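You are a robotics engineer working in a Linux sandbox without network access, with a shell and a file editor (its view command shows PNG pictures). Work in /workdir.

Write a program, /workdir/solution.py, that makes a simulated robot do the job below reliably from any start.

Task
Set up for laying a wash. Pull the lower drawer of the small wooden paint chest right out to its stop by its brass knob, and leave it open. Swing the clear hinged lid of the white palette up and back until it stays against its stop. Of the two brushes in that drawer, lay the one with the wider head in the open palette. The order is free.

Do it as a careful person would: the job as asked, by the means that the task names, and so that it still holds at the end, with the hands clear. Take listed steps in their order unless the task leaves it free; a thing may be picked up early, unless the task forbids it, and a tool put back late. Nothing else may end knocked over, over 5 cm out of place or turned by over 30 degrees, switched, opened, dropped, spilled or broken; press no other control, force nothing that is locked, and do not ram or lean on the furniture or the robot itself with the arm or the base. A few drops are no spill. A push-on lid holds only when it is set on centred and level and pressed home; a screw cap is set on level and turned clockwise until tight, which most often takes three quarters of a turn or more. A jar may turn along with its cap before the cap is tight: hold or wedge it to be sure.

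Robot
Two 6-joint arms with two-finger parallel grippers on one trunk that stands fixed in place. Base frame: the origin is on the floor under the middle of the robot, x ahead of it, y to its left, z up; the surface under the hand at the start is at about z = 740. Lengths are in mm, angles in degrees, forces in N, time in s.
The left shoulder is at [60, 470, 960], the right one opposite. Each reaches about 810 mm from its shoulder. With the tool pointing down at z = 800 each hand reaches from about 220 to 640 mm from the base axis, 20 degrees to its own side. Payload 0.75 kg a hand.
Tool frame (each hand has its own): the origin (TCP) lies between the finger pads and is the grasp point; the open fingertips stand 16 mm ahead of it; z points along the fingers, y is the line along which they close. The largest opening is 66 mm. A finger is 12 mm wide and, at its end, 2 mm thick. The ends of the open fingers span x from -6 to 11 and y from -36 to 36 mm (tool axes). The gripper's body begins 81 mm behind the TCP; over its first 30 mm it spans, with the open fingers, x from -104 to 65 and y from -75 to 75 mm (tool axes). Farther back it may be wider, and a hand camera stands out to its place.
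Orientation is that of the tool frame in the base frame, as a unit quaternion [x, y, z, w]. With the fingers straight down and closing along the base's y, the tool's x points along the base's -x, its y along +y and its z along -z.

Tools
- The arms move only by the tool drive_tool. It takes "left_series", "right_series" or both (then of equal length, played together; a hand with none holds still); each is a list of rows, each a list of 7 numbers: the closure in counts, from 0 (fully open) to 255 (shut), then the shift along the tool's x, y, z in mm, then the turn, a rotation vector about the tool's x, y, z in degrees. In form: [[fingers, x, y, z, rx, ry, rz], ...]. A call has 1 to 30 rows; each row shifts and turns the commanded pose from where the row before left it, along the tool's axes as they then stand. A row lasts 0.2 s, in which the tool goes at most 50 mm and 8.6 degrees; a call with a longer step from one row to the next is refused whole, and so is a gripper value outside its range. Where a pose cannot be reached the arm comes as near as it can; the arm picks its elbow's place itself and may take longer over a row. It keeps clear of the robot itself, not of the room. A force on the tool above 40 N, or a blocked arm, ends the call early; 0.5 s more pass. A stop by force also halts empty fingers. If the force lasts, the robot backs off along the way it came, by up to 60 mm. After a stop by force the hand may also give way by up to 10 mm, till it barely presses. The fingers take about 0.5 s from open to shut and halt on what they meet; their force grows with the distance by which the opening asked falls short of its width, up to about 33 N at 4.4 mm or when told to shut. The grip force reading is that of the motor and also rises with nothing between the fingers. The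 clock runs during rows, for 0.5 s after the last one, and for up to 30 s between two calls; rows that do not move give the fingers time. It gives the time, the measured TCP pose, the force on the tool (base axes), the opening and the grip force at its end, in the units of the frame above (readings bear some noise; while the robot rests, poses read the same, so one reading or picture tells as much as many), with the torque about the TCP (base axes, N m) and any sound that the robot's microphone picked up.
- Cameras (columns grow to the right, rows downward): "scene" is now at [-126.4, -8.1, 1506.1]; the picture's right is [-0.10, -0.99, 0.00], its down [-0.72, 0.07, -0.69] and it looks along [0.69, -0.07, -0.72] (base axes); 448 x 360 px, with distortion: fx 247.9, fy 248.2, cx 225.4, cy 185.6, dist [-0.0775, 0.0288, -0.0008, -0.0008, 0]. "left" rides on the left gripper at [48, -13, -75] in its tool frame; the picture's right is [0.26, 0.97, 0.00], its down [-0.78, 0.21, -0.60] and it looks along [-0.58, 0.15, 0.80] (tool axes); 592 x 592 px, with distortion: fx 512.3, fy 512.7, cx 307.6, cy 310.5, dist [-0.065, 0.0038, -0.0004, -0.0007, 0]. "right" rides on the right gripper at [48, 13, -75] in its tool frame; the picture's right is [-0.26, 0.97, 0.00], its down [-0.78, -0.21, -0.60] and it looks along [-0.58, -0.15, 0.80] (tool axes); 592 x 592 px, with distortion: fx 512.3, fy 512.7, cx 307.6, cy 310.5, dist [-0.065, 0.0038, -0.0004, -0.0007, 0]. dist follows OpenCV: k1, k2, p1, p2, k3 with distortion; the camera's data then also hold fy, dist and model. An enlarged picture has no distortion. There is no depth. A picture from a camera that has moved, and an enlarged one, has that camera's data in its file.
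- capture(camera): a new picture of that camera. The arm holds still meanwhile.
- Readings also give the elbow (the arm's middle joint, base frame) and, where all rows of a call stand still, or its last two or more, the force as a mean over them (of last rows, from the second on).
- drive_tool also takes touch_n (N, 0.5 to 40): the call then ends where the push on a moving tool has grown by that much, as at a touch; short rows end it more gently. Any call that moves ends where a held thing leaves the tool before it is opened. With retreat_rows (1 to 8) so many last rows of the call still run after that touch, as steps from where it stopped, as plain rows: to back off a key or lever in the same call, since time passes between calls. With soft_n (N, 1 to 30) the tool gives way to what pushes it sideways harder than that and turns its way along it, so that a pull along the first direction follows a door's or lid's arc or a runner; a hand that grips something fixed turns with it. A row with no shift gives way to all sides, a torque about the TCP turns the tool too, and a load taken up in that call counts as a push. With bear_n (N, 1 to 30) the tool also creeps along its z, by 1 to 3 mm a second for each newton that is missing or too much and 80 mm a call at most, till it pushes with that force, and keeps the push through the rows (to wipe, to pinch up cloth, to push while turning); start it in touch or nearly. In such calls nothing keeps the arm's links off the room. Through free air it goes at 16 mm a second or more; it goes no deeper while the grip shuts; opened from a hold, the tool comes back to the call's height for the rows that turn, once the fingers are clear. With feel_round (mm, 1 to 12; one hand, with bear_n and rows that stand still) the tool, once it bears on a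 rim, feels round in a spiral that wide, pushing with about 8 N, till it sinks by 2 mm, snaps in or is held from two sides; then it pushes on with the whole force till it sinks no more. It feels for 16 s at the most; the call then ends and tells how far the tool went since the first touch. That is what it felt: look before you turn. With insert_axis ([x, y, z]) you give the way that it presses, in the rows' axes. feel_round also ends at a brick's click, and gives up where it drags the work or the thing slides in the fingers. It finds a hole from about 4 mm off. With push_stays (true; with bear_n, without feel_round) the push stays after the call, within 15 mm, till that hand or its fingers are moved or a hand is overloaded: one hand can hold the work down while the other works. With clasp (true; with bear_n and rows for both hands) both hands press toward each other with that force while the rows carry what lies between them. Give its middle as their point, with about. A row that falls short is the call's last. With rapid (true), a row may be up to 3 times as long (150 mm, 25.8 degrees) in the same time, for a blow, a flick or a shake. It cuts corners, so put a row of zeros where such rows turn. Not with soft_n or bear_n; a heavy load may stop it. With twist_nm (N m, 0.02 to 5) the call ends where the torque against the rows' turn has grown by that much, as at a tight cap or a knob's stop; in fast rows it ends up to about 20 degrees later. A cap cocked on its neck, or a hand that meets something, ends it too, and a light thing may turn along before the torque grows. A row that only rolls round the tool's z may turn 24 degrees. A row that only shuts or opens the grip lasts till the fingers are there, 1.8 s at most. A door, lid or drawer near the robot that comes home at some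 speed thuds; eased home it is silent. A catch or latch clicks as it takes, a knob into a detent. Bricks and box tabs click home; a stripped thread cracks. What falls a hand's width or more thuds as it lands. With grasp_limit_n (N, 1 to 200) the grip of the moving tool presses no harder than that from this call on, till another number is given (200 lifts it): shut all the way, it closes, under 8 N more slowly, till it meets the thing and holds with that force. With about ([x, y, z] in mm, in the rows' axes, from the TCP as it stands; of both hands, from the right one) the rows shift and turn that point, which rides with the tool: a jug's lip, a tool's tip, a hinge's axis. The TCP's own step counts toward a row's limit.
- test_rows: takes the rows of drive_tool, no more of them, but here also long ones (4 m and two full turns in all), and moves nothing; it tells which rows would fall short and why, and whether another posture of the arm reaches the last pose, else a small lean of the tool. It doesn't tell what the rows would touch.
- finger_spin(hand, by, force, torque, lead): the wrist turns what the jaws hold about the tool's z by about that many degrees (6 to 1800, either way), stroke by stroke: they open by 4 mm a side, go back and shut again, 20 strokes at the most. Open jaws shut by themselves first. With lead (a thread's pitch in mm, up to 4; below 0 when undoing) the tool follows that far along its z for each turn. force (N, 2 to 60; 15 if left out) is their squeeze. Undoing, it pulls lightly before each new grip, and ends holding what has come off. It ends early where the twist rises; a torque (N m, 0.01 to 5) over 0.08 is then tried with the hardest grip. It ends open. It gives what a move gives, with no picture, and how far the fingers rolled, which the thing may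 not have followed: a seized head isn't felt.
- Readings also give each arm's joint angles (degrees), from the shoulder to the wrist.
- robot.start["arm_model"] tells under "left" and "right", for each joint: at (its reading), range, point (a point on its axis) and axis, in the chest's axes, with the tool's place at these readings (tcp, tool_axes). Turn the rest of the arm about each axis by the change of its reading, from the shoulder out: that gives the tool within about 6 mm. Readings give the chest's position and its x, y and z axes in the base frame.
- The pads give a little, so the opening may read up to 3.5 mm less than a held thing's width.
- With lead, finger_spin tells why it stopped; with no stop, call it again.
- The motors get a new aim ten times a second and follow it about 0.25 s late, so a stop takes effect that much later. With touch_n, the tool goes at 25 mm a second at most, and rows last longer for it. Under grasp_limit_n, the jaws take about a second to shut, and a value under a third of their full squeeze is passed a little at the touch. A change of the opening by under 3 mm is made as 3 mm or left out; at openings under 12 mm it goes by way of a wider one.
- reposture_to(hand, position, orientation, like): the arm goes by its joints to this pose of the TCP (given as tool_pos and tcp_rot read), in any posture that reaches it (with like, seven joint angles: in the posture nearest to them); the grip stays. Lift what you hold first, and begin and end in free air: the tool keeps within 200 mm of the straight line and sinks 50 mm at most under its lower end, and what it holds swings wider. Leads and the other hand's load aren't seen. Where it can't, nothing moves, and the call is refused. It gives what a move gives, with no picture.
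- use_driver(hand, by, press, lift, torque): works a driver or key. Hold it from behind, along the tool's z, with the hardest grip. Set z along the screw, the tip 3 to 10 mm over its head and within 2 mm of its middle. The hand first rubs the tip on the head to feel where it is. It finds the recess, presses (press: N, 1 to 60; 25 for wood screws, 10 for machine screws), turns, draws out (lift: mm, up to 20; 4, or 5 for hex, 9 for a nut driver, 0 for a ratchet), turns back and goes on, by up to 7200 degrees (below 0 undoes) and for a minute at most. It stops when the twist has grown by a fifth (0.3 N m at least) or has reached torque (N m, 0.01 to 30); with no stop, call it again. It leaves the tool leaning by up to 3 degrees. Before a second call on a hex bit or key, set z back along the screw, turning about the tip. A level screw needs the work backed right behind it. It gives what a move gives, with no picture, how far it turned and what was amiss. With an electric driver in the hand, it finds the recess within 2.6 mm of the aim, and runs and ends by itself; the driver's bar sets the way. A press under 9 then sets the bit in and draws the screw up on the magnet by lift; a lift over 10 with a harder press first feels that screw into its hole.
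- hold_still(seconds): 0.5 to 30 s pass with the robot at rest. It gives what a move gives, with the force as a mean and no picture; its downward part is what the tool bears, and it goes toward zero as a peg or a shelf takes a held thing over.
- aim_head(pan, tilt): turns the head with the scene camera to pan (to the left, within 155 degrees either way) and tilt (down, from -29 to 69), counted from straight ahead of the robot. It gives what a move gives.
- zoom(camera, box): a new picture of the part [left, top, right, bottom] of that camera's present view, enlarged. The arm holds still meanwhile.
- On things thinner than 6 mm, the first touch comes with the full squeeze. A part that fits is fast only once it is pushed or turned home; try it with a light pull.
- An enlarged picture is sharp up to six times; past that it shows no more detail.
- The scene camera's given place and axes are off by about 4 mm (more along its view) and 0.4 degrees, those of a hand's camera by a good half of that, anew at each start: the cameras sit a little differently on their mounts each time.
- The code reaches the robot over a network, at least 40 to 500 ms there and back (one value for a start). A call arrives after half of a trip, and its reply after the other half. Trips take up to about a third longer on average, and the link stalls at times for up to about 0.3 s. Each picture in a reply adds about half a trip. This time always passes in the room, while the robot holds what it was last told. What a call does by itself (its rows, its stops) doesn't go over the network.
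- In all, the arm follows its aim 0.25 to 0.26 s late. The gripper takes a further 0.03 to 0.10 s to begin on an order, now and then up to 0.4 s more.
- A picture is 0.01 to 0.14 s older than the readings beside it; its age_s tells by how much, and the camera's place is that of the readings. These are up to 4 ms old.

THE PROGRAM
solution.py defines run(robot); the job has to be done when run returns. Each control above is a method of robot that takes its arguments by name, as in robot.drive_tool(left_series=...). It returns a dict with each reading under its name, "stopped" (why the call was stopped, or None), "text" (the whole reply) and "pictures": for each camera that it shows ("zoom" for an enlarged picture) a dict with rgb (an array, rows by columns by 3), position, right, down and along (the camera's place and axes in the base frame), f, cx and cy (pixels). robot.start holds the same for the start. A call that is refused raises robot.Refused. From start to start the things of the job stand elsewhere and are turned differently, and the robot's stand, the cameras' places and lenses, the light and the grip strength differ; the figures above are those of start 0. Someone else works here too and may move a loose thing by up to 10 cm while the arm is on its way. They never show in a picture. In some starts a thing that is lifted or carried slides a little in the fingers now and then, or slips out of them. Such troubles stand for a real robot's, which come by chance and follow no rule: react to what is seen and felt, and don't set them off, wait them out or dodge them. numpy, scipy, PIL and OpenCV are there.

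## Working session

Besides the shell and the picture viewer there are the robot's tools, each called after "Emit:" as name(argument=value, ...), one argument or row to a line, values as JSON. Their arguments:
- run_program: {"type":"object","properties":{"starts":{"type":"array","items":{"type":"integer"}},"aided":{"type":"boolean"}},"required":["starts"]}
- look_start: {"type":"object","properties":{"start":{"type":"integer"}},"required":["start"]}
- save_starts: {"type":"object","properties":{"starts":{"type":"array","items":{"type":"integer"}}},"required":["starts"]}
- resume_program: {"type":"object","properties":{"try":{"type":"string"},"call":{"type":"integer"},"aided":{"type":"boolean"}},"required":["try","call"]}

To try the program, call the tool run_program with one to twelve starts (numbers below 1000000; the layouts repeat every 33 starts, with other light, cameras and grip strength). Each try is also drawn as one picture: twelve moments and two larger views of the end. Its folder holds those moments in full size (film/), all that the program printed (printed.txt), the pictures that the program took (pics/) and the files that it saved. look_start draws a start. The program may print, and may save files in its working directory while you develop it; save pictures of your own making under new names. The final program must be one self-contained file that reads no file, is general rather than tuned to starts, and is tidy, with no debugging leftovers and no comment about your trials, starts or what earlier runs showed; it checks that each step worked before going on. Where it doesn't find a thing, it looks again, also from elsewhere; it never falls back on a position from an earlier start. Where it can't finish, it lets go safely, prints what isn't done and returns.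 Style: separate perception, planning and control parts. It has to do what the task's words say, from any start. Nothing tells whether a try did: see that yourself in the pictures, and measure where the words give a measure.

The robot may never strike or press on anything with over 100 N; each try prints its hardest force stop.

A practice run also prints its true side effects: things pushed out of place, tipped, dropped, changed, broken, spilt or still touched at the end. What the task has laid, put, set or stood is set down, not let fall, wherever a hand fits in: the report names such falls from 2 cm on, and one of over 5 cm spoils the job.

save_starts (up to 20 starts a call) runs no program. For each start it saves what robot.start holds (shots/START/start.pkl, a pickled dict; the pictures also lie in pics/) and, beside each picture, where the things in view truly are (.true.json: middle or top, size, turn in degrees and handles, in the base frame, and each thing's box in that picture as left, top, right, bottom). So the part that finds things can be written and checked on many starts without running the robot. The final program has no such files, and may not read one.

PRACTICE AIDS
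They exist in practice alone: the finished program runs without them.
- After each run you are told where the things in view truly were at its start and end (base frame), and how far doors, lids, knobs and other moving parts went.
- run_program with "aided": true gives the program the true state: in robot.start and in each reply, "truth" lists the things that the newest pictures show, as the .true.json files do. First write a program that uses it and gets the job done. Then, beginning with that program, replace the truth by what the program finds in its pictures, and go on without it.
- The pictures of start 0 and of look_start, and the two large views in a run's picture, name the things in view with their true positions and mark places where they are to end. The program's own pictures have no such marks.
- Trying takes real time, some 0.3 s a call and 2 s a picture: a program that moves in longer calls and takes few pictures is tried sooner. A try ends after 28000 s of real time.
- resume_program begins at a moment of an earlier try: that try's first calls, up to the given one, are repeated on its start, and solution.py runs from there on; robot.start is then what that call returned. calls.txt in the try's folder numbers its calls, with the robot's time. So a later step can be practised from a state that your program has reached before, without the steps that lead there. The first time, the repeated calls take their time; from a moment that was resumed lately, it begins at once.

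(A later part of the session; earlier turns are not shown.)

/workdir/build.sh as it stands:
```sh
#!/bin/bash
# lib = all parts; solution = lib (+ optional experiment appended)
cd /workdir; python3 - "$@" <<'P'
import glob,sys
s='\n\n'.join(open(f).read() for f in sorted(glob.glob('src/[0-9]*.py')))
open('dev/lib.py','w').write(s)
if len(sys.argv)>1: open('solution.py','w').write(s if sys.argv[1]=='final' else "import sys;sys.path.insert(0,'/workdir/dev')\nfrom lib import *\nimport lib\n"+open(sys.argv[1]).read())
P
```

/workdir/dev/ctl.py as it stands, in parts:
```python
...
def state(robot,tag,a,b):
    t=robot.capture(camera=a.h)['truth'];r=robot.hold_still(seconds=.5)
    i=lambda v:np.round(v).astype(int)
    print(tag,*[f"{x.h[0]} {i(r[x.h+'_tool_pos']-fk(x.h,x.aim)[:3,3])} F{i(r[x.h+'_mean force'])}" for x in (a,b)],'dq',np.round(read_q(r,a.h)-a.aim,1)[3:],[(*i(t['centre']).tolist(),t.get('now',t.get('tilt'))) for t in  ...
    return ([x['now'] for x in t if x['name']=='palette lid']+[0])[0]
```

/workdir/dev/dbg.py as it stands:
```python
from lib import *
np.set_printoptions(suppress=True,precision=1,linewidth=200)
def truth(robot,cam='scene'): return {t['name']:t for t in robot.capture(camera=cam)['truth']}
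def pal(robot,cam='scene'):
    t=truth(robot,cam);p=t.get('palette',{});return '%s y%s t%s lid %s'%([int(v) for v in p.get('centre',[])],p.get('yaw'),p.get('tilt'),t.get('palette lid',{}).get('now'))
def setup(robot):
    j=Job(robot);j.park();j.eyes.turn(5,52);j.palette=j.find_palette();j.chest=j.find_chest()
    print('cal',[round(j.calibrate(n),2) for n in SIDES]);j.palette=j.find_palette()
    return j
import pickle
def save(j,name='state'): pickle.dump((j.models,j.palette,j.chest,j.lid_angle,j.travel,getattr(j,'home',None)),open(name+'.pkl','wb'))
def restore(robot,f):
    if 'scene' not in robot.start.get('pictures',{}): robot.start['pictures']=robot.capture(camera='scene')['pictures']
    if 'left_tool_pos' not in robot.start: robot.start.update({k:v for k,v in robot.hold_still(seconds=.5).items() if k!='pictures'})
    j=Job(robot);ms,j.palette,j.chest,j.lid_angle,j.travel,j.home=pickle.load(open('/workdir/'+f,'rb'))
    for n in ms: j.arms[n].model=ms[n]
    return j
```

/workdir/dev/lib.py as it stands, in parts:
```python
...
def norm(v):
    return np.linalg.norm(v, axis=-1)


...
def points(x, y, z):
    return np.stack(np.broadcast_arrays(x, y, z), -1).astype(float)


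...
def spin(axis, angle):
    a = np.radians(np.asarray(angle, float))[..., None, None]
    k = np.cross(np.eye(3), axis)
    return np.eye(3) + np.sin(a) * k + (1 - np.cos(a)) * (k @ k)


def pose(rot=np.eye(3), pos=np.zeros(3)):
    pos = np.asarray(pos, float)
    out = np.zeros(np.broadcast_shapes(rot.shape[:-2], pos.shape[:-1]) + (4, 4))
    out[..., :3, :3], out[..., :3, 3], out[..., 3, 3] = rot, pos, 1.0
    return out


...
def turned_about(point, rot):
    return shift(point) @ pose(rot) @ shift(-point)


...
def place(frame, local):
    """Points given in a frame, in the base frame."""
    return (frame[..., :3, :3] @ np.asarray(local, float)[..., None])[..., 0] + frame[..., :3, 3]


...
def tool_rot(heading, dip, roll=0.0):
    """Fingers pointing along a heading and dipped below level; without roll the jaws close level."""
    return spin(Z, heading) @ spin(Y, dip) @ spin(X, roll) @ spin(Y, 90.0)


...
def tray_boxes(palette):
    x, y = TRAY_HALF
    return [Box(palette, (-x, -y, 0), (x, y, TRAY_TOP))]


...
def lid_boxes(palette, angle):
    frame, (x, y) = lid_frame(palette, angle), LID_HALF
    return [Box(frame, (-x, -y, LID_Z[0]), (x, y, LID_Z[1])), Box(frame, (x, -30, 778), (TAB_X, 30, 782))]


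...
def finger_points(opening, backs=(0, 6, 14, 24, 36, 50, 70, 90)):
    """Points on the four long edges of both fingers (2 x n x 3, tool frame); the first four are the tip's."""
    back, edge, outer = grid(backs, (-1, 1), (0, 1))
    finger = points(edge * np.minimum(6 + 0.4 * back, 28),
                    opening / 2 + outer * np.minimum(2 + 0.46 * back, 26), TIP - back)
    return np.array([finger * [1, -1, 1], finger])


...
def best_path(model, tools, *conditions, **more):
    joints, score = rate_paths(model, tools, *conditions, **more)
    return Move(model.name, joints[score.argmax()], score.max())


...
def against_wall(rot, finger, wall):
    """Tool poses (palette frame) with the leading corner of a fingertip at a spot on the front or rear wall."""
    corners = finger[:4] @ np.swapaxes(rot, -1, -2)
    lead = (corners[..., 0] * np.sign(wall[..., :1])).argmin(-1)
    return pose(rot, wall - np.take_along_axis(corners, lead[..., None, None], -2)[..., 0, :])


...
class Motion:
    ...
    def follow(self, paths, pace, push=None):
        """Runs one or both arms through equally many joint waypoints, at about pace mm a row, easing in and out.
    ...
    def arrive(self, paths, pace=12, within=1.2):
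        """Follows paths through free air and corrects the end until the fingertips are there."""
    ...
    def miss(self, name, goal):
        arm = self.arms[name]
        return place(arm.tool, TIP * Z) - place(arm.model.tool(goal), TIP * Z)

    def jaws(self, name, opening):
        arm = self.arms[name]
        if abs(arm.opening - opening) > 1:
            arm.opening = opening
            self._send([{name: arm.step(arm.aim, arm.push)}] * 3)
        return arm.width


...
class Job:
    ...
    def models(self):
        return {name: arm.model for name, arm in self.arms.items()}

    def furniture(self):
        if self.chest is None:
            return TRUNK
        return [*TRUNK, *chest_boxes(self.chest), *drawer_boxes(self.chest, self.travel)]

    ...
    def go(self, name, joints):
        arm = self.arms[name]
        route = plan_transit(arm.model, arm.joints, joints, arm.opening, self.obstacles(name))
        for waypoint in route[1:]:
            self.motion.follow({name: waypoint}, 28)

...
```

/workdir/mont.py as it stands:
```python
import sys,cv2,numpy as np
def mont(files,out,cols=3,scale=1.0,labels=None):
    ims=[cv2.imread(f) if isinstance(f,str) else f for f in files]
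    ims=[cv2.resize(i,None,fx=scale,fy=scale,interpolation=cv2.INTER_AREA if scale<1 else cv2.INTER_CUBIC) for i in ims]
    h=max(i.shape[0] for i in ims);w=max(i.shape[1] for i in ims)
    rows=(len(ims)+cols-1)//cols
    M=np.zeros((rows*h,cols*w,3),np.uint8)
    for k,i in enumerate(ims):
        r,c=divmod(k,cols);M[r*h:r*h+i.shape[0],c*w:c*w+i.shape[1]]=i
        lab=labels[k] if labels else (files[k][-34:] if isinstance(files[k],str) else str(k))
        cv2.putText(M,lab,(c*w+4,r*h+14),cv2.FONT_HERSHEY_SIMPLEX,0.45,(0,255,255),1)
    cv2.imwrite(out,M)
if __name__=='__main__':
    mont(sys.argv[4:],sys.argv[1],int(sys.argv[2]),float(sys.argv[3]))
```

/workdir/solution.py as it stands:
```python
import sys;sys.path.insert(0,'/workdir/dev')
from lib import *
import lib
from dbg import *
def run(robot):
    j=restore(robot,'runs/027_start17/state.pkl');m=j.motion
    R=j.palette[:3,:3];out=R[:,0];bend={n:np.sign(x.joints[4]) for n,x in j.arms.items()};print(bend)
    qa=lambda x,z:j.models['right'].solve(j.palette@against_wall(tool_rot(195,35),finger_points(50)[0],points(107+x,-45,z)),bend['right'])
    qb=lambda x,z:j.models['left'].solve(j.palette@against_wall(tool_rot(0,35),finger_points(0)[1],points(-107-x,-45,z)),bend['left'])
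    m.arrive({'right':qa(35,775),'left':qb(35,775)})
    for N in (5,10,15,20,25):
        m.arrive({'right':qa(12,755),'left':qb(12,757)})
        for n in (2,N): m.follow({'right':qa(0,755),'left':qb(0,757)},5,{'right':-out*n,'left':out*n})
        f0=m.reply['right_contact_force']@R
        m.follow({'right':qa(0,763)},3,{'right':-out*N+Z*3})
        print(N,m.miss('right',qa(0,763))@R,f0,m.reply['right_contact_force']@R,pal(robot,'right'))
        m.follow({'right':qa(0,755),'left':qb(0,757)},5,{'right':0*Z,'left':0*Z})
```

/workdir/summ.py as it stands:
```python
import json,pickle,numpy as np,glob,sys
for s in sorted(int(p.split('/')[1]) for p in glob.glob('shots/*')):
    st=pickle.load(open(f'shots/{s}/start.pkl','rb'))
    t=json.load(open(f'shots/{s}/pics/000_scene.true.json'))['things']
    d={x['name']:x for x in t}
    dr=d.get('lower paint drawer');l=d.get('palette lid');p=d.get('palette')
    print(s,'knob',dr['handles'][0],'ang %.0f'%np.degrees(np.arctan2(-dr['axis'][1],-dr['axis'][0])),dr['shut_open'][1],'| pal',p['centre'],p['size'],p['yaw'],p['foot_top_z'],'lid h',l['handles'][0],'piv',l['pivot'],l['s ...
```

```bash
cd /workdir && python3 summ.py; cat shots/17/pics/000_scene.true.json; ls runs/016_start16 runs/016_start16/pics runs/011_start16/pics; cat runs/016_start16/printed.txt | head -80
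```

```text
0 knob [727.0, -300.0, 781.0] ang 5 155.0 | pal [447.0, -77.0, 756.0] [214.0, 312.0, 33.0] 175.0 [740.0, 773.0] lid h [326.0, -67.0, 780.0] piv [560.0, -86.0, 753.0] 109.0 []
1 knob [627.0, -299.0, 781.0] ang 5 155.0 | pal [419.0, 103.0, 756.0] [214.0, 312.0, 33.0] -55.0 [740.0, 773.0] lid h [488.0, 3.0, 780.0] piv [355.0, 196.0, 753.0] 109.0 []
2 knob [677.0, -250.0, 781.0] ang 5 155.0 | pal [389.0, 111.0, 756.0] [214.0, 312.0, 33.0] -172.0 [740.0, 773.0] lid h [269.0, 93.0, 780.0] piv [501.0, 127.0, 753.0] 109.0 []
3 knob [627.0, -250.0, 781.0] ang 5 155.0 | pal [392.0, 180.0, 756.0] [214.0, 312.0, 33.0] -113.0 [740.0, 773.0] lid h [344.0, 69.0, 780.0] piv [437.0, 284.0, 753.0] 109.0 []
4 knob [677.0, -300.0, 781.0] ang 5 155.0 | pal [339.0, 19.0, 756.0] [214.0, 312.0, 33.0] -178.0 [740.0, 773.0] lid h [218.0, 15.0, 780.0] piv [452.0, 22.0, 753.0] 109.0 []
5 knob [577.0, -250.0, 781.0] ang 5 155.0 | pal [396.0, 215.0, 756.0] [214.0, 312.0, 33.0] -65.0 [740.0, 773.0] lid h [448.0, 105.0, 780.0] piv [348.0, 317.0, 753.0] 109.0 []
6 knob [726.0, 303.0, 781.0] ang 49 155.0 | pal [291.0, 366.0, 756.0] [214.0, 312.0, 33.0] 107.0 [740.0, 773.0] lid h [256.0, 481.0, 780.0] piv [324.0, 257.0, 753.0] 109.0 []
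7 knob [677.0, -200.0, 781.0] ang 5 155.0 | pal [405.0, 181.0, 756.0] [214.0, 312.0, 33.0] 90.0 [740.0, 773.0] lid h [406.0, 302.0, 780.0] piv [404.0, 68.0, 753.0] 109.0 []
8 knob [627.0, -200.0, 781.0] ang 5 155.0 | pal [465.0, -11.0, 756.0] [214.0, 312.0, 33.0] -174.0 [740.0, 773.0] lid h [345.0, -24.0, 780.0] piv [577.0, 1.0, 753.0] 109.0 []
9 knob [627.0, -249.0, 781.0] ang 5 155.0 | pal [405.0, 29.0, 756.0] [214.0, 312.0, 33.0] 107.0 [740.0, 773.0] lid h [370.0, 145.0, 780.0] piv [437.0, -79.0, 753.0] 109.0 []
10 knob [727.0, -249.0, 781.0] ang 5 155.0 | pal [450.0, -7.0, 756.0] [214.0, 312.0, 33.0] -70.0 [740.0, 773.0] lid h [492.0, -120.0, 780.0] piv [411.0, 99.0, 753.0] 109.0 []
11 knob [727.0, -250.0, 781.0] ang 5 155.0 | pal [508.0, 201.0, 756.0] [214.0, 312.0, 33.0] -87.0 [740.0, 773.0] lid h [515.0, 80.0, 780.0] piv [502.0, 314.0, 753.0] 109.0 []
12 knob [627.0, -299.0, 781.0] ang 5 155.0 | pal [397.0, 143.0, 756.0] [214.0, 312.0, 33.0] -161.0 [740.0, 773.0] lid h [283.0, 104.0, 780.0] piv [504.0, 180.0, 753.0] 109.0 []
13 knob [627.0, -200.0, 781.0] ang 5 155.0 | pal [387.0, 103.0, 756.0] [214.0, 312.0, 33.0] 32.0 [740.0, 773.0] lid h [490.0, 166.0, 780.0] piv [291.0, 44.0, 753.0] 109.0 []
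14 knob [627.0, -300.0, 781.0] ang 5 155.0 | pal [414.0, 99.0, 756.0] [214.0, 312.0, 33.0] 28.0 [740.0, 773.0] lid h [521.0, 155.0, 780.0] piv [314.0, 47.0, 753.0] 109.0 []
15 knob [677.0, -200.0, 781.0] ang 5 155.0 | pal [416.0, 220.0, 756.0] [214.0, 312.0, 33.0] -128.0 [740.0, 773.0] lid h [342.0, 124.0, 780.0] piv [485.0, 309.0, 753.0] 109.0 []
16 knob [677.0, -250.0, 781.0] ang 5 155.0 | pal [404.0, 32.0, 756.0] [214.0, 312.0, 33.0] -110.0 [740.0, 773.0] lid h [363.0, -82.0, 780.0] piv [443.0, 138.0, 753.0] 109.0 []
17 knob [677.0, -350.0, 781.0] ang 5 155.0 | pal [380.0, 44.0, 756.0] [214.0, 312.0, 33.0] -93.0 [740.0, 773.0] lid h [373.0, -77.0, 780.0] piv [387.0, 157.0, 753.0] 109.0 []
18 knob [627.0, -300.0, 781.0] ang 5 155.0 | pal [471.0, 76.0, 756.0] [214.0, 312.0, 33.0] -173.0 [740.0, 773.0] lid h [351.0, 61.0, 780.0] piv [583.0, 89.0, 753.0] 109.0 []
19 knob [677.0, -299.0, 781.0] ang 5 155.0 | pal [458.0, 18.0, 756.0] [214.0, 312.0, 33.0] 28.0 [740.0, 773.0] lid h [564.0, 76.0, 780.0] piv [359.0, -36.0, 753.0] 109.0 []
20 knob [727.0, -250.0, 781.0] ang 5 155.0 | pal [448.0, 180.0, 756.0] [214.0, 312.0, 33.0] -2.0 [740.0, 773.0] lid h [569.0, 175.0, 780.0] piv [335.0, 184.0, 753.0] 109.0 []
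21 knob [627.0, -250.0, 781.0] ang 5 155.0 | pal [371.0, -26.0, 756.0] [214.0, 312.0, 33.0] 12.0 [740.0, 773.0] lid h [489.0, -1.0, 780.0] piv [260.0, -50.0, 753.0] 109.0 []
22 knob [677.0, -200.0, 781.0] ang 5 155.0 | pal [396.0, 18.0, 756.0] [214.0, 312.0, 33.0] -141.0 [740.0, 773.0] lid h [302.0, -58.0, 780.0] piv [484.0, 88.0, 753.0] 109.0 []
23 knob [627.0, -249.0, 781.0] ang 5 155.0 | pal [414.0, -7.0, 756.0] [214.0, 312.0, 33.0] -11.0 [740.0, 773.0] lid h [533.0, -30.0, 780.0] piv [303.0, 14.0, 753.0] 109.0 ['test board', 'upper paint drawer']
24 knob [677.0, -250.0, 781.0] ang 5 155.0 | pal [407.0, 151.0, 756.0] [214.0, 312.0, 33.0] -106.0 [740.0, 773.0] lid h [373.0, 35.0, 780.0] piv [439.0, 259.0, 753.0] 109.0 []
25 knob [677.0, -200.0, 781.0] ang 5 155.0 | pal [429.0, 17.0, 756.0] [214.0, 312.0, 33.0] 27.0 [740.0, 773.0] lid h [537.0, 71.0, 780.0] piv [328.0, -34.0, 753.0] 109.0 []
26 knob [677.0, -250.0, 781.0] ang 5 155.0 | pal [391.0, -35.0, 756.0] [214.0, 312.0, 33.0] -90.0 [740.0, 773.0] lid h [391.0, -156.0, 780.0] piv [391.0, 78.0, 753.0] 109.0 []
27 knob [627.0, -250.0, 781.0] ang 5 155.0 | pal [403.0, 207.0, 756.0] [214.0, 312.0, 33.0] -142.0 [740.0, 773.0] lid h [307.0, 133.0, 780.0] piv [493.0, 276.0, 753.0] 109.0 []
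28 knob [677.0, -200.0, 781.0] ang 5 155.0 | pal [410.0, 170.0, 756.0] [214.0, 312.0, 33.0] 174.0 [740.0, 773.0] lid h [290.0, 182.0, 780.0] piv [523.0, 159.0, 753.0] 109.0 []
29 knob [677.0, -250.0, 781.0] ang 5 155.0 | pal [475.0, 156.0, 756.0] [214.0, 312.0, 33.0] -65.0 [740.0, 773.0] lid h [527.0, 46.0, 780.0] piv [427.0, 258.0, 753.0] 109.0 []
30 knob [677.0, -249.0, 781.0] ang 5 155.0 | pal [408.0, 72.0, 756.0] [214.0, 312.0, 33.0] 3.0 [740.0, 773.0] lid h [529.0, 78.0, 780.0] piv [295.0, 66.0, 753.0] 109.0 []
31 knob [727.0, -250.0, 781.0] ang 5 155.0 | pal [555.0, 159.0, 756.0] [214.0, 312.0, 33.0] -62.0 [740.0, 773.0] lid h [612.0, 52.0, 780.0] piv [502.0, 259.0, 753.0] 109.0 []
32 knob [677.0, -200.0, 781.0] ang 5 155.0 | pal [444.0, 138.0, 756.0] [214.0, 312.0, 33.0] 83.0 [740.0, 773.0] lid h [459.0, 258.0, 780.0] piv [430.0, 26.0, 753.0] 109.0 []
{"time_s": 0.0, "things": [{"name": "lower paint drawer", "centre": [784.0, -341.0, 769.0], "handles": [[677.0, -350.0, 781.0]], "moves": "slides", "axis": [-1.0, -0.08, 0.0], "now": 0.0, "shut_open": [0.0, 155.0], "box": [251, 118, 311, 131]}, {"name": "palette lid", "centre": [380.0, 41.0, 784.0], "handles": [[373.0, -77.0, 780.0]], "moves": "turns", "axis": [-1.0, 0.06, 0.0], "pivot": [387.0, 157.0, 753.0], "now": -0.0, "shut_open": [0.0, 109.0], "box": [185, 144, 240, 202]}, {"name": "palette", "centre": [380.0, 44.0, 756.0], "size": [214.0, 312.0, 33.0], "yaw": -93.0, "tilt": 0, "foot_top_z": [740.0, 773.0], "box": [186, 146, 237, 204]}]}runs/011_start16/pics:
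000_left.json
000_left.png
000_right.json
000_right.png
000_scene.json
000_scene.png
010_right.json
010_right.png
013_right.json
013_right.png
024_right.json
024_right.png
030_right.json
030_right.png
042_left.json
042_left.png
047_left.json
047_left.png
053_left.json
053_left.png
057_left.json
057_left.png
062_zoom.json
062_zoom.png
063_zoom.json
063_zoom.png

runs/016_start16:
calls.txt
film
film.png
pics
printed.txt
solution.py

runs/016_start16/pics:
000_left.json
000_left.png
000_right.json
000_right.png
000_scene.json
000_scene.png
021_right.json
021_right.png
026_right.json
026_right.png
031_right.json
031_right.png
035_right.json
035_right.png
038_right.json
038_right.png
042_right.json
042_right.png
046_right.json
046_right.png
049_right.json
049_right.png
053_right.json
053_right.png
056_right.json
056_right.png
060_right.json
060_right.png
0 r [ 1 -1  2] F[-9 -8  8] l [-3  0 -3] F[ 6 -1 -5] dq [ 0.3 -0.   0.1] [(404, 31, 784, -0.0), (405, 33, 756, 0)]
10 r [ 1 -5 -2] F[-14 -17  10] l [ 6 11 -3] F[-3 11  0] dq [-0.1  0.1  0.4] [(409, 35, 784, -0.0), (410, 38, 756, 0)]
20 r [  2 -10  -6] F[-17 -24  10] l [18 20 -3] F[ 1 17  4] dq [-0.4  0.4  0.4] [(414, 38, 784, 0.0), (415, 40, 756, 0)]
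5 r [ 1 -9 -8] F[-16 -19   8] l [18 19 -3] F[ 2 15  4] dq [-0.7  0.5  0.2] [(414, 38, 785, 0.0), (415, 41, 757, 0)]
10 r [-1 -8 -8] F[-17 -18   8] l [18 20 -3] F[ 3 15  3] dq [-1.1  0.2  0.7] [(414, 39, 786, 0.0), (415, 41, 759, 1)]
15 r [-1 -8 -7] F[-13 -16   8] l [18 20 -4] F[ 3 15  3] dq [-1.1  0.2  0.5] [(415, 39, 788, 0.0), (416, 41, 760, 2)]
20 r [-1 -8 -6] F[-17 -17   9] l [18 19 -4] F[ 3 15  2] dq [-0.7  0.2 -0.5] [(416, 39, 790, 0.1), (417, 40, 762, 3)]
25 r [ 0 -8 -5] F[-18 -18  10] l [18 20 -4] F[ 4 15  2] dq [-1.   0.2 -1. ] [(417, 39, 791, 0.3), (418, 40, 762, 3)]
30 r [-1 -7 -6] F[-17 -18   9] l [18 20 -4] F[ 4 15  2] dq [-1.2  0.1 -0.2] [(418, 39, 792, 1.0), (418, 40, 762, 3)]
35 r [-1 -7 -6] F[-18 -17   9] l [18 19 -4] F[ 4 15  2] dq [-1.   0.4  0.5] [(418, 40, 795, 2.6), (418, 40, 762, 3)]
40 r [ 1 -7  0] F[-21 -22  16] l [18 20 -5] F[ 4 15  1] dq [-1.  -0.4 -0. ] [(420, 41, 798, 2.6), (420, 39, 765, 5)]
```

```bash
cd /workdir && python3 mont.py v/m.png 3 0.9 runs/011_start16/pics/0{10_right,13_right,24_right,30_right,42_left,47_left,53_left,57_left,62_zoom}.png
```

```text
(no output)
```

View /workdir/v/m.png

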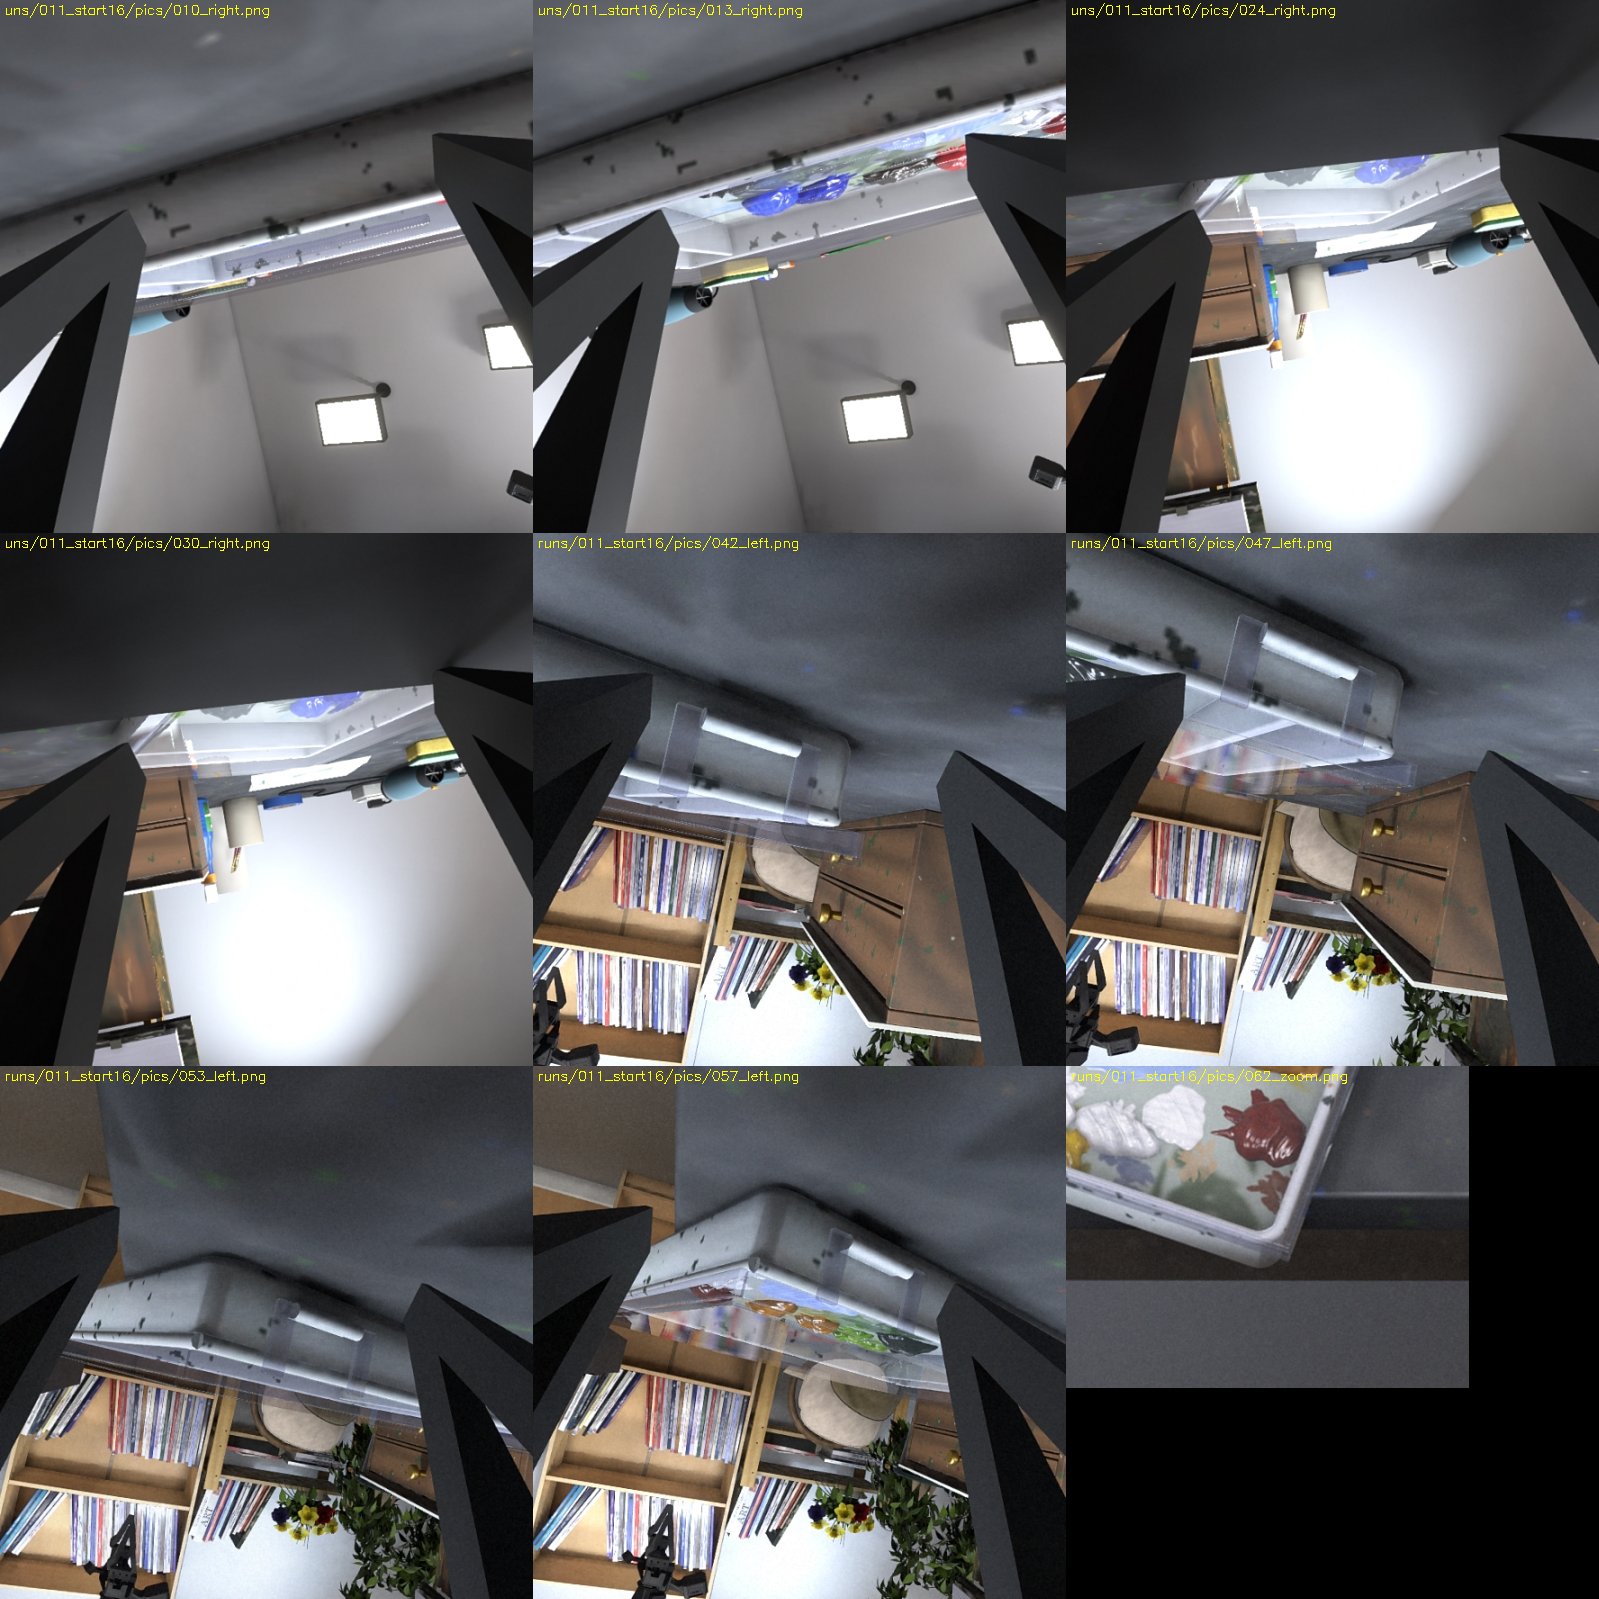

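```bash
cd /workdir
for r in 020_start18 021_start18 022_start18 026_start17 027_start17 028_start17; do echo == $r; cat runs/$r/printed.txt | cut -c1-220; done; cat runs/022_start18/solution.py; tail -30 runs/028_start17/calls.txt | cut -c1-160
```

```text
== 020_start18
sq6 l [1 3 2] F[-10   6   7] r [ 5 -4  0] F[-14 -12   8] dq [-0.2 -0.2 -0.3] [(467, 81, 784, -0.0), (470, 82, 756, 0)]
 up l [ 0  3 -1] F[ 11   1 -13] r [ 3 -5 -3] F[ 17   4 -12] dq [-0.2  0.1 -0.2] [(467, 81, 784, -0.0), (470, 82, 756, 0)]
 10s l [-1  3  0] F[  4   2 -10] r [ 2 -4 -1] F[ 8  1 -9] dq [-0.3  0.2 -0.2] [(467, 82, 784, 0.0), (470, 82, 757, 0)]
sq10 l [3 7 0] F[-10  10   7] r [ 9 -8  2] F[-11 -13   8] dq [-0.2  0.2 -0.5] [(467, 82, 784, -0.0), (470, 82, 756, 0)]
 up l [ 2  7 -2] F[  8   6 -11] r [ 7 -8 -2] F[ 17   2 -12] dq [ 0.   0.7 -0.2] [(467, 81, 784, -0.0), (470, 82, 756, 0)]
 10s l [ 0  6 -1] F[-1  5 -6] r [ 5 -8 -1] F[ 8 -3 -9] dq [-0.3  0.8 -0.1] [(445, 83, 785, 0.0), (448, 83, 757, 0)]
sq14 l [ 5 10  0] F[-8 11  7] r [  8 -11   1] F[-15 -17   8] dq [ 0.1  0.5 -0.5] [(444, 84, 784, -0.0), (448, 84, 756, 0)]
 up l [ 4 10 -4] F[ 11   7 -12] r [  6 -11  -3] F[ 17  -1 -13] dq [-0.2  0.5 -0.2] [(444, 84, 784, -0.0), (448, 84, 756, 0)]
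 10s l [ 3 10 -2] F[ 5  8 -8] r [  4 -11  -1] F[ 4 -6 -8] dq [-0.3  0.5 -0.1] [(444, 84, 784, 0.0), (448, 84, 757, 0)]
sq18 l [ 7 15  0] F[-10  16   7] r [  9 -15  -1] F[-16 -20   9] dq [-0.   0.4 -0.6] [(445, 84, 784, -0.0), (448, 84, 756, 0)]
 up l [ 6 14 -3] F[ 11  11 -12] r [  7 -15  -5] F[ 16  -3 -13] dq [-0.1  0.4 -0.3] [(445, 84, 784, -0.0), (448, 84, 756, 0)]
 10s l [ 5 14 -2] F[ 5 11 -9] r [  7 -15  -2] F[ 8 -8 -8] dq [-0.3  0.5 -0.3] [(445, 84, 784, 0.0), (448, 84, 756, 0)]
sq24 l [11 20 -1] F[-10  21   8] r [ 14 -21  -3] F[-17 -25   9] dq [-0.2  0.7 -0.2] [(444, 84, 784, -0.0), (447, 84, 756, 0)]
 up l [10 19 -4] F[ 11  16 -12] r [ 12 -22  -7] F[ 13  -9 -11] dq [-0.4  0.8  0.2] [(444, 83, 784, -0.0), (447, 83, 756, 0)]
 10s l [ 9 19 -2] F[ 5 17 -8] r [ 12 -22  -4] F[  7 -12  -8] dq [-0.4  0.9  0.2] [(444, 83, 784, -0.0), (447, 83, 756, 0)]
== 021_start18
sq6 l [1 2 1] F[-6  5  4] r [ 2 -1 -1] F[-7 -9  8] dq [-0.1  0.5 -0. ] [(467, 85, 784, -0.0), (470, 85, 756, 0)]
 up l [ 1  1 -5] F[  2  -1 -15] r [ 1 -2 -6] F[  7   5 -14] dq [ 0.3  0.4 -0.1] [(467, 85, 784, -0.0), (470, 85, 756, 0)]
 3s l [ 0  1 -5] F[  1   0 -13] r [ 0 -2 -6] F[  5   3 -12] dq [ 0.2  0.4 -0.1] [(467, 85, 784, -0.0), (470, 85, 756, 0)]
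sq10 l [-1  5  0] F[-6  8  2] r [ 2 -5  0] F[-7 -9 -2] dq [ 0.4 -0.2 -0.2] [(467, 85, 784, -0.0), (470, 86, 756, 0)]
 up l [-2  5 -7] F[  2   2 -16] r [ 2 -4 -2] F[  8   3 -14] dq [0.7 0.2 0.1] [(467, 86, 784, -0.0), (470, 86, 756, 0)]
 3s l [-3  5 -7] F[  2   3 -12] r [ 1 -4 -1] F[  5   1 -12] dq [0.6 0.3 0.1] [(467, 86, 784, -0.0), (470, 86, 756, 0)]
sq14 l [3 8 0] F[-6 13  5] r [ 6 -8  1] F[ -7 -14   7] dq [ 1.4 -0.   0.1] [(467, 86, 784, -0.0), (470, 86, 756, 0)]
 up l [ 0  8 -8] F[  3   5 -16] r [ 5 -8 -4] F[  7  -1 -15] dq [1.4 0.2 0.4] [(467, 85, 784, -0.0), (470, 85, 756, 0)]
 3s l [-1  8 -7] F[  1   6 -13] r [ 4 -8 -3] F[  4  -5 -10] dq [1.4 0.2 0.4] [(467, 85, 784, -0.0), (470, 85, 756, 0)]
sq20 l [ 5 12  0] F[-3 16 11] r [ 12 -13   0] F[ -6 -20   9] dq [ 1.3 -0.1  0.3] [(468, 84, 784, -0.0), (471, 84, 756, 0)]
 up l [ 2 12 -9] F[  3   9 -16] r [ 11 -14  -7] F[  8  -6 -15] dq [ 1.5 -0.4  0.2] [(468, 84, 784, -0.0), (471, 84, 756, 0)]
 3s l [ 1 12 -9] F[  1  11 -13] r [ 10 -14  -6] F[  6  -8 -12] dq [ 1.5 -0.3  0.2] [(468, 84, 784, -0.0), (471, 84, 756, 0)]
== 022_start18
sq7 l [1 1 0] F[-5  7  0] r [ 3 -3 -1] F[ -7 -10   8] dq [ 0.1  0.1 -0. ] [(467, 85, 784, -0.0), (470, 85, 756, 0)]
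 up10 l [ 2  1 -6] F[  3   1 -16] r [ 1 -3 -7] F[  6   2 -14] dq [ 0.6 -0.2 -0.2] [(467, 85, 784, -0.0), (470, 85, 756, 0)]
 up14 l [ 2  1 -6] F[  3   1 -16] r [ 1 -3 -6] F[  7   3 -14] dq [ 0.6 -0.1 -0. ] [(467, 85, 784, -0.0), (470, 85, 756, 0)]
 up18 l [ 0  1 -6] F[  3   0 -15] r [ 0 -3 -8] F[  7   4 -15] dq [ 0.4 -0.4 -0.2] [(467, 85, 784, -0.0), (470, 85, 756, 0)]
 up22 l [ 1  1 -5] F[  4  -1 -15] r [ -1  -4 -10] F[  9   5 -18] dq [ 0.4 -0.3 -0.2] [(467, 84, 785, 0.0), (470, 84, 757, 0)]
sq12 l [-1  6  0] F[-5 10  3] r [ 3 -7 -1] F[ -6 -11   5] dq [ 0.6  0.  -0.1] [(467, 85, 784, -0.0), (470, 85, 756, 0)]
 up10 l [-2  6 -7] F[  3   3 -16] r [ 4 -7 -4] F[  8   0 -14] dq [ 0.9 -0.4 -0.3] [(467, 85, 784, -0.0), (470, 85, 756, 0)]
 up14 l [-2  6 -8] F[  3   2 -16] r [ 3 -7 -5] F[  8   1 -14] dq [ 0.9 -0.3 -0.1] [(467, 85, 784, -0.0), (470, 85, 756, 0)]
 up18 l [-2  6 -7] F[  4   3 -16] r [ 1 -7 -7] F[  8   2 -17] dq [ 0.8 -0.3 -0.1] [(467, 85, 784, 0.0), (470, 85, 756, 0)]
 up22 l [-3  5 -7] F[  3   1 -16] r [  0  -8 -10] F[  8   2 -18] dq [ 0.7 -0.2 -0.2] [(468, 84, 785, 0.0), (471, 85, 757, 0)]
sq20 l [ 6 13  0] F[-6 20  5] r [ 10 -13   0] F[ -7 -21   8] dq [ 1.   0.1 -0.1] [(467, 84, 784, -0.0), (470, 84, 756, 0)]
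 up10 l [ 3 12 -9] F[  3   9 -15] r [  8 -14  -6] F[  8  -6 -15] dq [1.2 0.2 0.4] [(467, 84, 784, -0.0), (470, 84, 756, 0)]
 up14 l [  2  13 -11] F[  3  10 -17] r [  8 -13  -6] F[  8  -5 -15] dq [1.3 0.3 0.5] [(467, 84, 784, -0.0), (470, 84, 756, 0)]
 up18 l [  2  13 -11] F[  3   9 -17] r [  7 -14  -7] F[  8  -5 -17] dq [1.4 0.2 0.5] [(467, 84, 784, 0.0), (470, 84, 756, 0)]
 up22 l [  1  12 -11] F[  3   8 -17] r [  7 -14 -11] F[  9  -4 -19] dq [1.1 0.2 0.5] [(466, 83, 784, 0.0), (469, 83, 757, 0)]
== 026_start17
cal [np.float64(0.93), np.float64(0.94)]
right -inf -1.1377092206090929
off [ 0.2 -1.1 -0.4] [ 0.2  0.4 -1. ] [1, 3] [380, 44, 756] y-93.0 t0 lid -0.0
2 [-0.5 -0.8  0.9] [ 1.2 -0.4  1.7] [12, 13] [380, 44, 756] y-93.0 t0 lid -0.0
20 [-1.1  0.1 -0.2] [ 1.5 -0.3  1.1] [27, 23] [380, 43, 756] y-93.0 t0 lid -0.0
tw [-1.2  1.6  1.3] [ 1.3 -0.   0.5] [31, 23] [380, 43, 756] y-93.0 t0 lid -0.0
tw [-1.   1.1  1.2] [ 1.4 -0.2  0.1] [29, 23] [380, 42, 758] y-91.0 t1 lid 0.0
tw [-1.2  1.8  1.6] [ 1.6 -0.4 -0.2] [31, 23] [382, 41, 760] y-90.0 t2 lid 0.0
tw [-0.8  4.5  3.6] [ 1.8 -0.9 -0.6] [31, 22] [384, 41, 768] y-89.0 t4 lid 0.1
tw [-0.8  7.2 10.2] [ 1.9 -1.5 -1.1] [35, 23] [387, 41, 775] y-89.0 t7 lid 0.1
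== 027_start17
cal [np.float64(0.93), np.float64(0.95)]
Traceback (most recent call last):
  File "solution.py", line 14, in run
    m.arrive({a.name:q(a,1,-9),b.name:q(b,1,-6)})
    ~~~~~~~~^^^^^^^^^^^^^^^^^^^^^^^^^^^^^^^^^^^^^
  File "/workdir/dev/lib.py", line 727, in arrive
    self.follow(paths, pace)
    ~~~~~~~~~~~^^^^^^^^^^^^^
  File "/workdir/dev/lib.py", line 718, in follow
    self._send(steps)
    ~~~~~~~~~~^^^^^^^
  File "/workdir/dev/lib.py", line 698, in _send
    raise Trouble(reply["stopped"])
lib.Trouble: stopped in row 4 (right hand): the force on the tool passed its limit at 40 N (the readings are from after the stop); the commanded pose is now the measured one
== 028_start17
{'left': np.float64(-1.0), 'right': np.float64(1.0)}
5 [ 0.7  0.3 -6.6] [14.2 -7.3  6.8] [ -1.5   9.  -16.5] [380, 46, 757] y-93.0 t0 lid 0.0
10 [-2.  -1.2  0.3] [13.9 -7.5  6.3] [  0.4   9.9 -17.1] [382, 44, 757] y-92.0 t0 lid 0.0
15 [-1.5 -1.5 -3.4] [19.5 -6.1  7. ] [  6.6   7.4 -14.1] [382, 44, 756] y-92.0 t0 lid -0.0
20 [-2.   0.9 -0.1] [30.2 -9.   8.6] [ 15.3   8.1 -15.4] [383, 44, 756] y-92.0 t0 lid 0.0
25 [-2.   0.4 -1.6] [33.4 -9.9 10.1] [ 17.8  12.  -14.4] [383, 44, 756] y-92.0 t0 lid -0.0
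import sys;sys.path.insert(0,'/workdir/dev')
from ctl import *
from cam import *
from tape import Tape
Arm2.log=quiet
def run(robot):
    tr={t['name']:t for t in robot.start['truth']}
    yaw=tr['palette']['yaw'];out=heading(yaw);side=np.cross(UP,out)
    c=np.array(tr['palette']['centre'])*[1,1,0]
    n=side*np.sign(side[1]);az=np.degrees(np.arctan2(-n[1],-n[0]))
    tp=Tape(robot);a=Arm2(tp,'left');b=Arm2(tp,'right')
    st=lambda t:state(robot,t,a,b)
    def at(p,R): return pose(R,p-R@[0,-33*np.sign(R[:,1]@out),16])
    R=tool_rot(az+25,28);pa=c+n*156+out*82+UP*756
    Rb=tool_rot(az+180-25,28);pb=c-n*156+out*82+UP*756
    for x,p,Q,s in ((a,pa,R,1),(b,pb,Rb,-1)):
        x.jump(at(p+s*n*40+UP*150,Q),-1);x.reach(at(p+s*n*25,Q))
    for d in (7,12,20):
        tp.both(a,at(pa-n*d,R),b,at(pb+n*d,Rb));st('sq%d'%d)
        for h in (10,14,18,22):
            tp.both(a,at(pa-n*d+UP*h,R),b,at(pb+n*d+UP*h,Rb));st(' up%d'%h)
        tp.both(a,at(pa-n*d,R),b,at(pb+n*d,Rb))
        tp.both(a,at(pa+n*20,R),b,at(pb-n*20,Rb));a.aim=a.q;b.aim=b.q
91 296.7 s drive_tool
92 299.0 s drive_tool
93 301.2 s drive_tool
94 304.2 s drive_tool
95 306.5 s drive_tool
96 309.9 s drive_tool
97 310.0 s capture
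98 313.2 s drive_tool
99 315.6 s drive_tool
100 317.7 s drive_tool
101 319.9 s drive_tool
102 322.1 s drive_tool
103 325.0 s drive_tool
104 327.6 s drive_tool
105 331.0 s drive_tool
106 331.0 s capture
107 334.4 s drive_tool
108 337.0 s drive_tool
109 339.2 s drive_tool
110 342.2 s drive_tool
111 344.9 s drive_tool
112 348.3 s drive_tool
113 348.4 s capture
114 352.0 s drive_tool
115 354.4 s drive_tool
116 357.3 s drive_tool
117 360.3 s drive_tool
118 363.7 s drive_tool
119 363.7 s capture
120 367.5 s drive_tool
```

```bash
cd /workdir && ls runs/028_start17/pics/*.png runs/026_start17/pics/*.png | tail -40; python3 mont.py v/m.png 4 0.65 $(ls runs/026_start17/pics/*.png | tail -10) $(ls runs/028_start17/pics/*right.png | tail -2)
```

```text
runs/026_start17/pics/000_left.png
runs/026_start17/pics/000_right.png
runs/026_start17/pics/000_scene.png
runs/026_start17/pics/009_scene.png
runs/026_start17/pics/010_zoom.png
runs/026_start17/pics/011_scene.png
runs/026_start17/pics/012_zoom.png
runs/026_start17/pics/013_zoom.png
runs/026_start17/pics/017_left.png
runs/026_start17/pics/024_left.png
runs/026_start17/pics/031_left.png
runs/026_start17/pics/036_left.png
runs/026_start17/pics/043_left.png
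runs/026_start17/pics/048_left.png
runs/026_start17/pics/052_zoom.png
runs/026_start17/pics/057_right.png
runs/026_start17/pics/061_right.png
runs/026_start17/pics/066_right.png
runs/026_start17/pics/075_right.png
runs/026_start17/pics/081_right.png
runs/026_start17/pics/084_right.png
runs/026_start17/pics/089_scene.png
runs/026_start17/pics/090_zoom.png
runs/026_start17/pics/101_right.png
runs/026_start17/pics/102_left.png
runs/026_start17/pics/104_right.png
runs/026_start17/pics/106_right.png
runs/026_start17/pics/107_left.png
runs/026_start17/pics/110_right.png
runs/026_start17/pics/112_right.png
runs/026_start17/pics/114_right.png
runs/026_start17/pics/116_right.png
runs/026_start17/pics/119_right.png
runs/028_start17/pics/107_scene.png
runs/028_start17/pics/121_right.png
runs/028_start17/pics/129_right.png
runs/028_start17/pics/139_right.png
runs/028_start17/pics/147_right.png
runs/028_start17/pics/154_right.png
```

View /workdir/v/m.png

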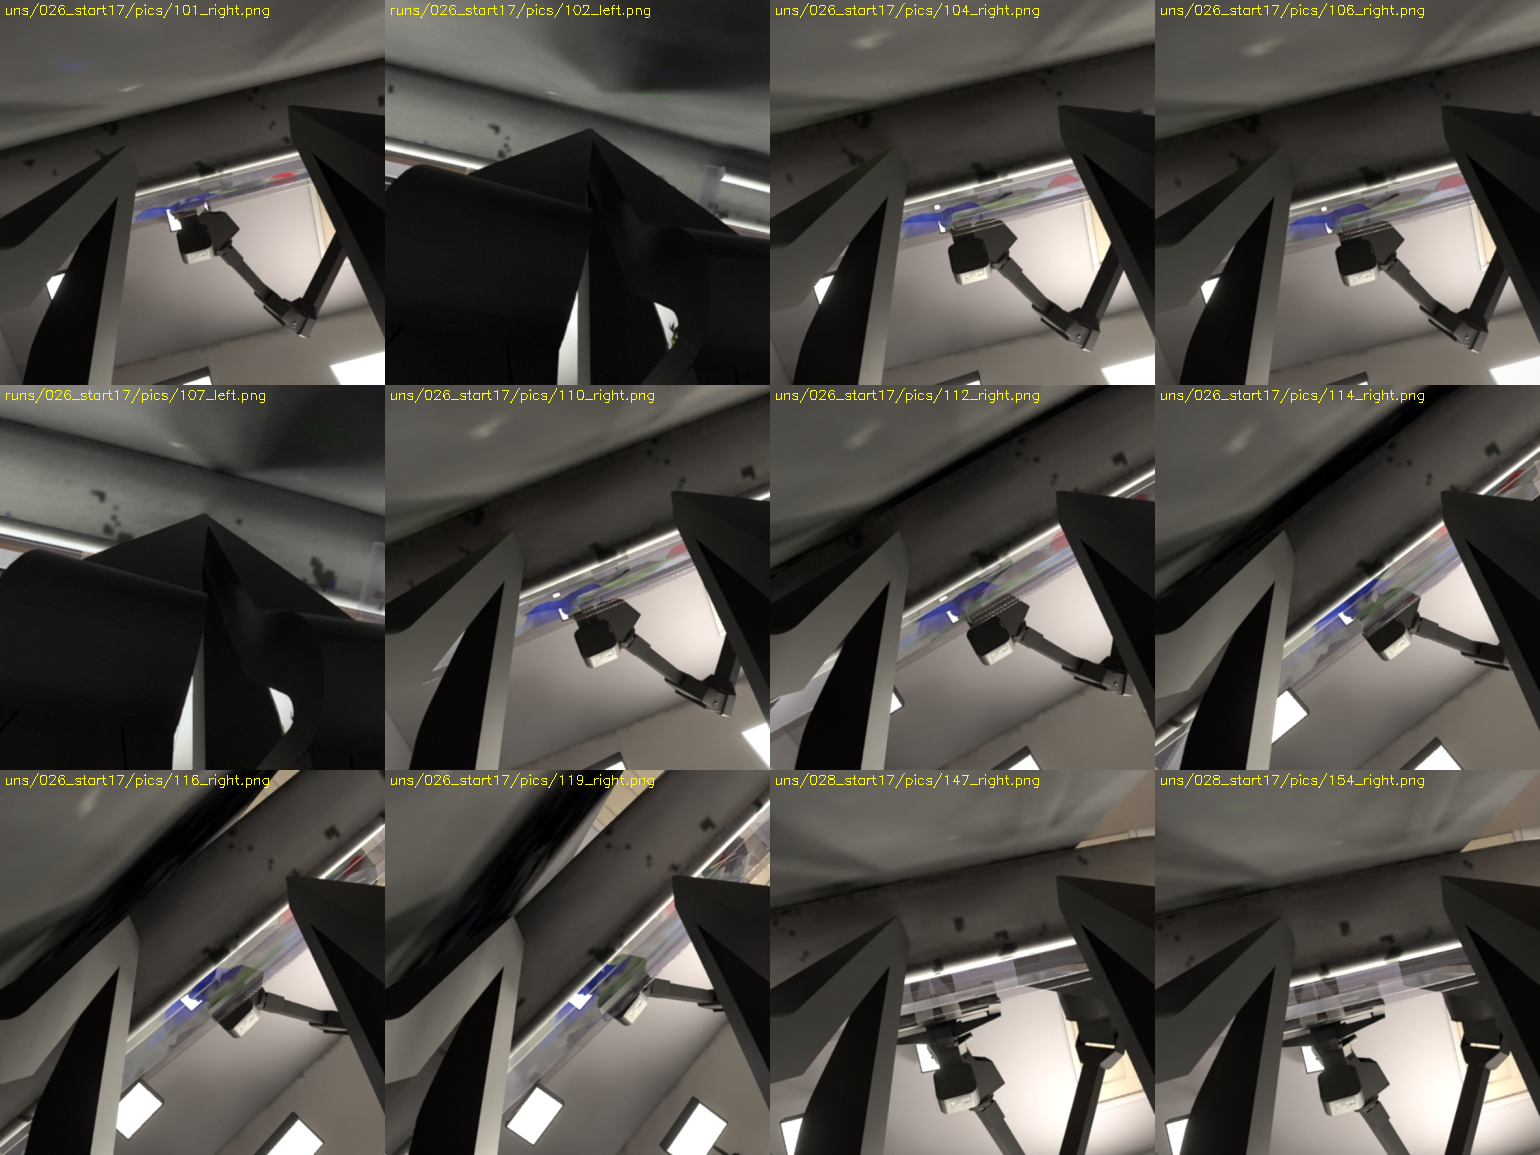

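```bash
cd /workdir
cat > dev/e_wedge.py <<'E'
from dbg import *
def run(robot):
    j=restore(robot,'runs/027_start17/state.pkl');m=j.motion
    R=j.palette[:3,:3];out=R[:,0];Y0=-62
    def blade(x,z,th,roll):
        p=place(turned_about(points(-107,0,740),spin(Y,-th)),points(107+x,Y0,z))
        dip=np.degrees(np.arcsin(max((788-p[2])/97,-.2))) if x<40 else 12
        rot=tool_rot(180,dip,roll);s=-np.sign(rot[2,1])
        return pose(rot,p-rot@[0,33*s,16])
    st=[(45,840,0),(25,767,0),(0,767,0),(0,775,0),(0,775,1.5),(0,775,3),(0,775,4.5),(0,775,6),(0,775,7.5)]
    work=[*tray_boxes(j.palette),*lid_boxes(j.palette,0)]
    a=best_path(j.models['right'],j.palette@np.array([[blade(*s,r) for s in st] for r in (90,-90)]),66,j.furniture(),work)
    b=best_path(j.models['left'],j.palette@np.array([[against_wall(tool_rot(0,32),finger_points(0)[1],points(-107-x,Y0,z)) for x,z in ((45,840),(20,762),(0,762))]]),0,j.furniture(),work)
    print(a.score,b.score,a.joints)
    for mv,w in ((b,0),(a,66)):
        j.go(mv.name,mv.joints[0]);m.jaws(mv.name,w)
    m.arrive({a.name:a.joints[1],b.name:b.joints[1]})
    def show(tag,i): print(tag,st[i],m.miss(a.name,a.joints[i])@R,m.miss(b.name,b.joints[2])@R,[int(norm(m.reply[x.name+'_contact_force'])) for x in (a,b)],pal(robot,a.name))
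    show('off',1)
    m.follow({a.name:a.joints[2],b.name:b.joints[2]},5,{a.name:-out*3,b.name:out*3});show(3,2)
    for i in range(3,9):
        for N in (4,18):
            m.follow({a.name:a.joints[i],b.name:b.joints[2]},5,{a.name:-out*N+Z*5,b.name:out*N});show(N,i)
        if truth(robot,'right')['palette lid']['now']>2: break
E
./build.sh dev/e_wedge.py
```

```text
(no output)
```

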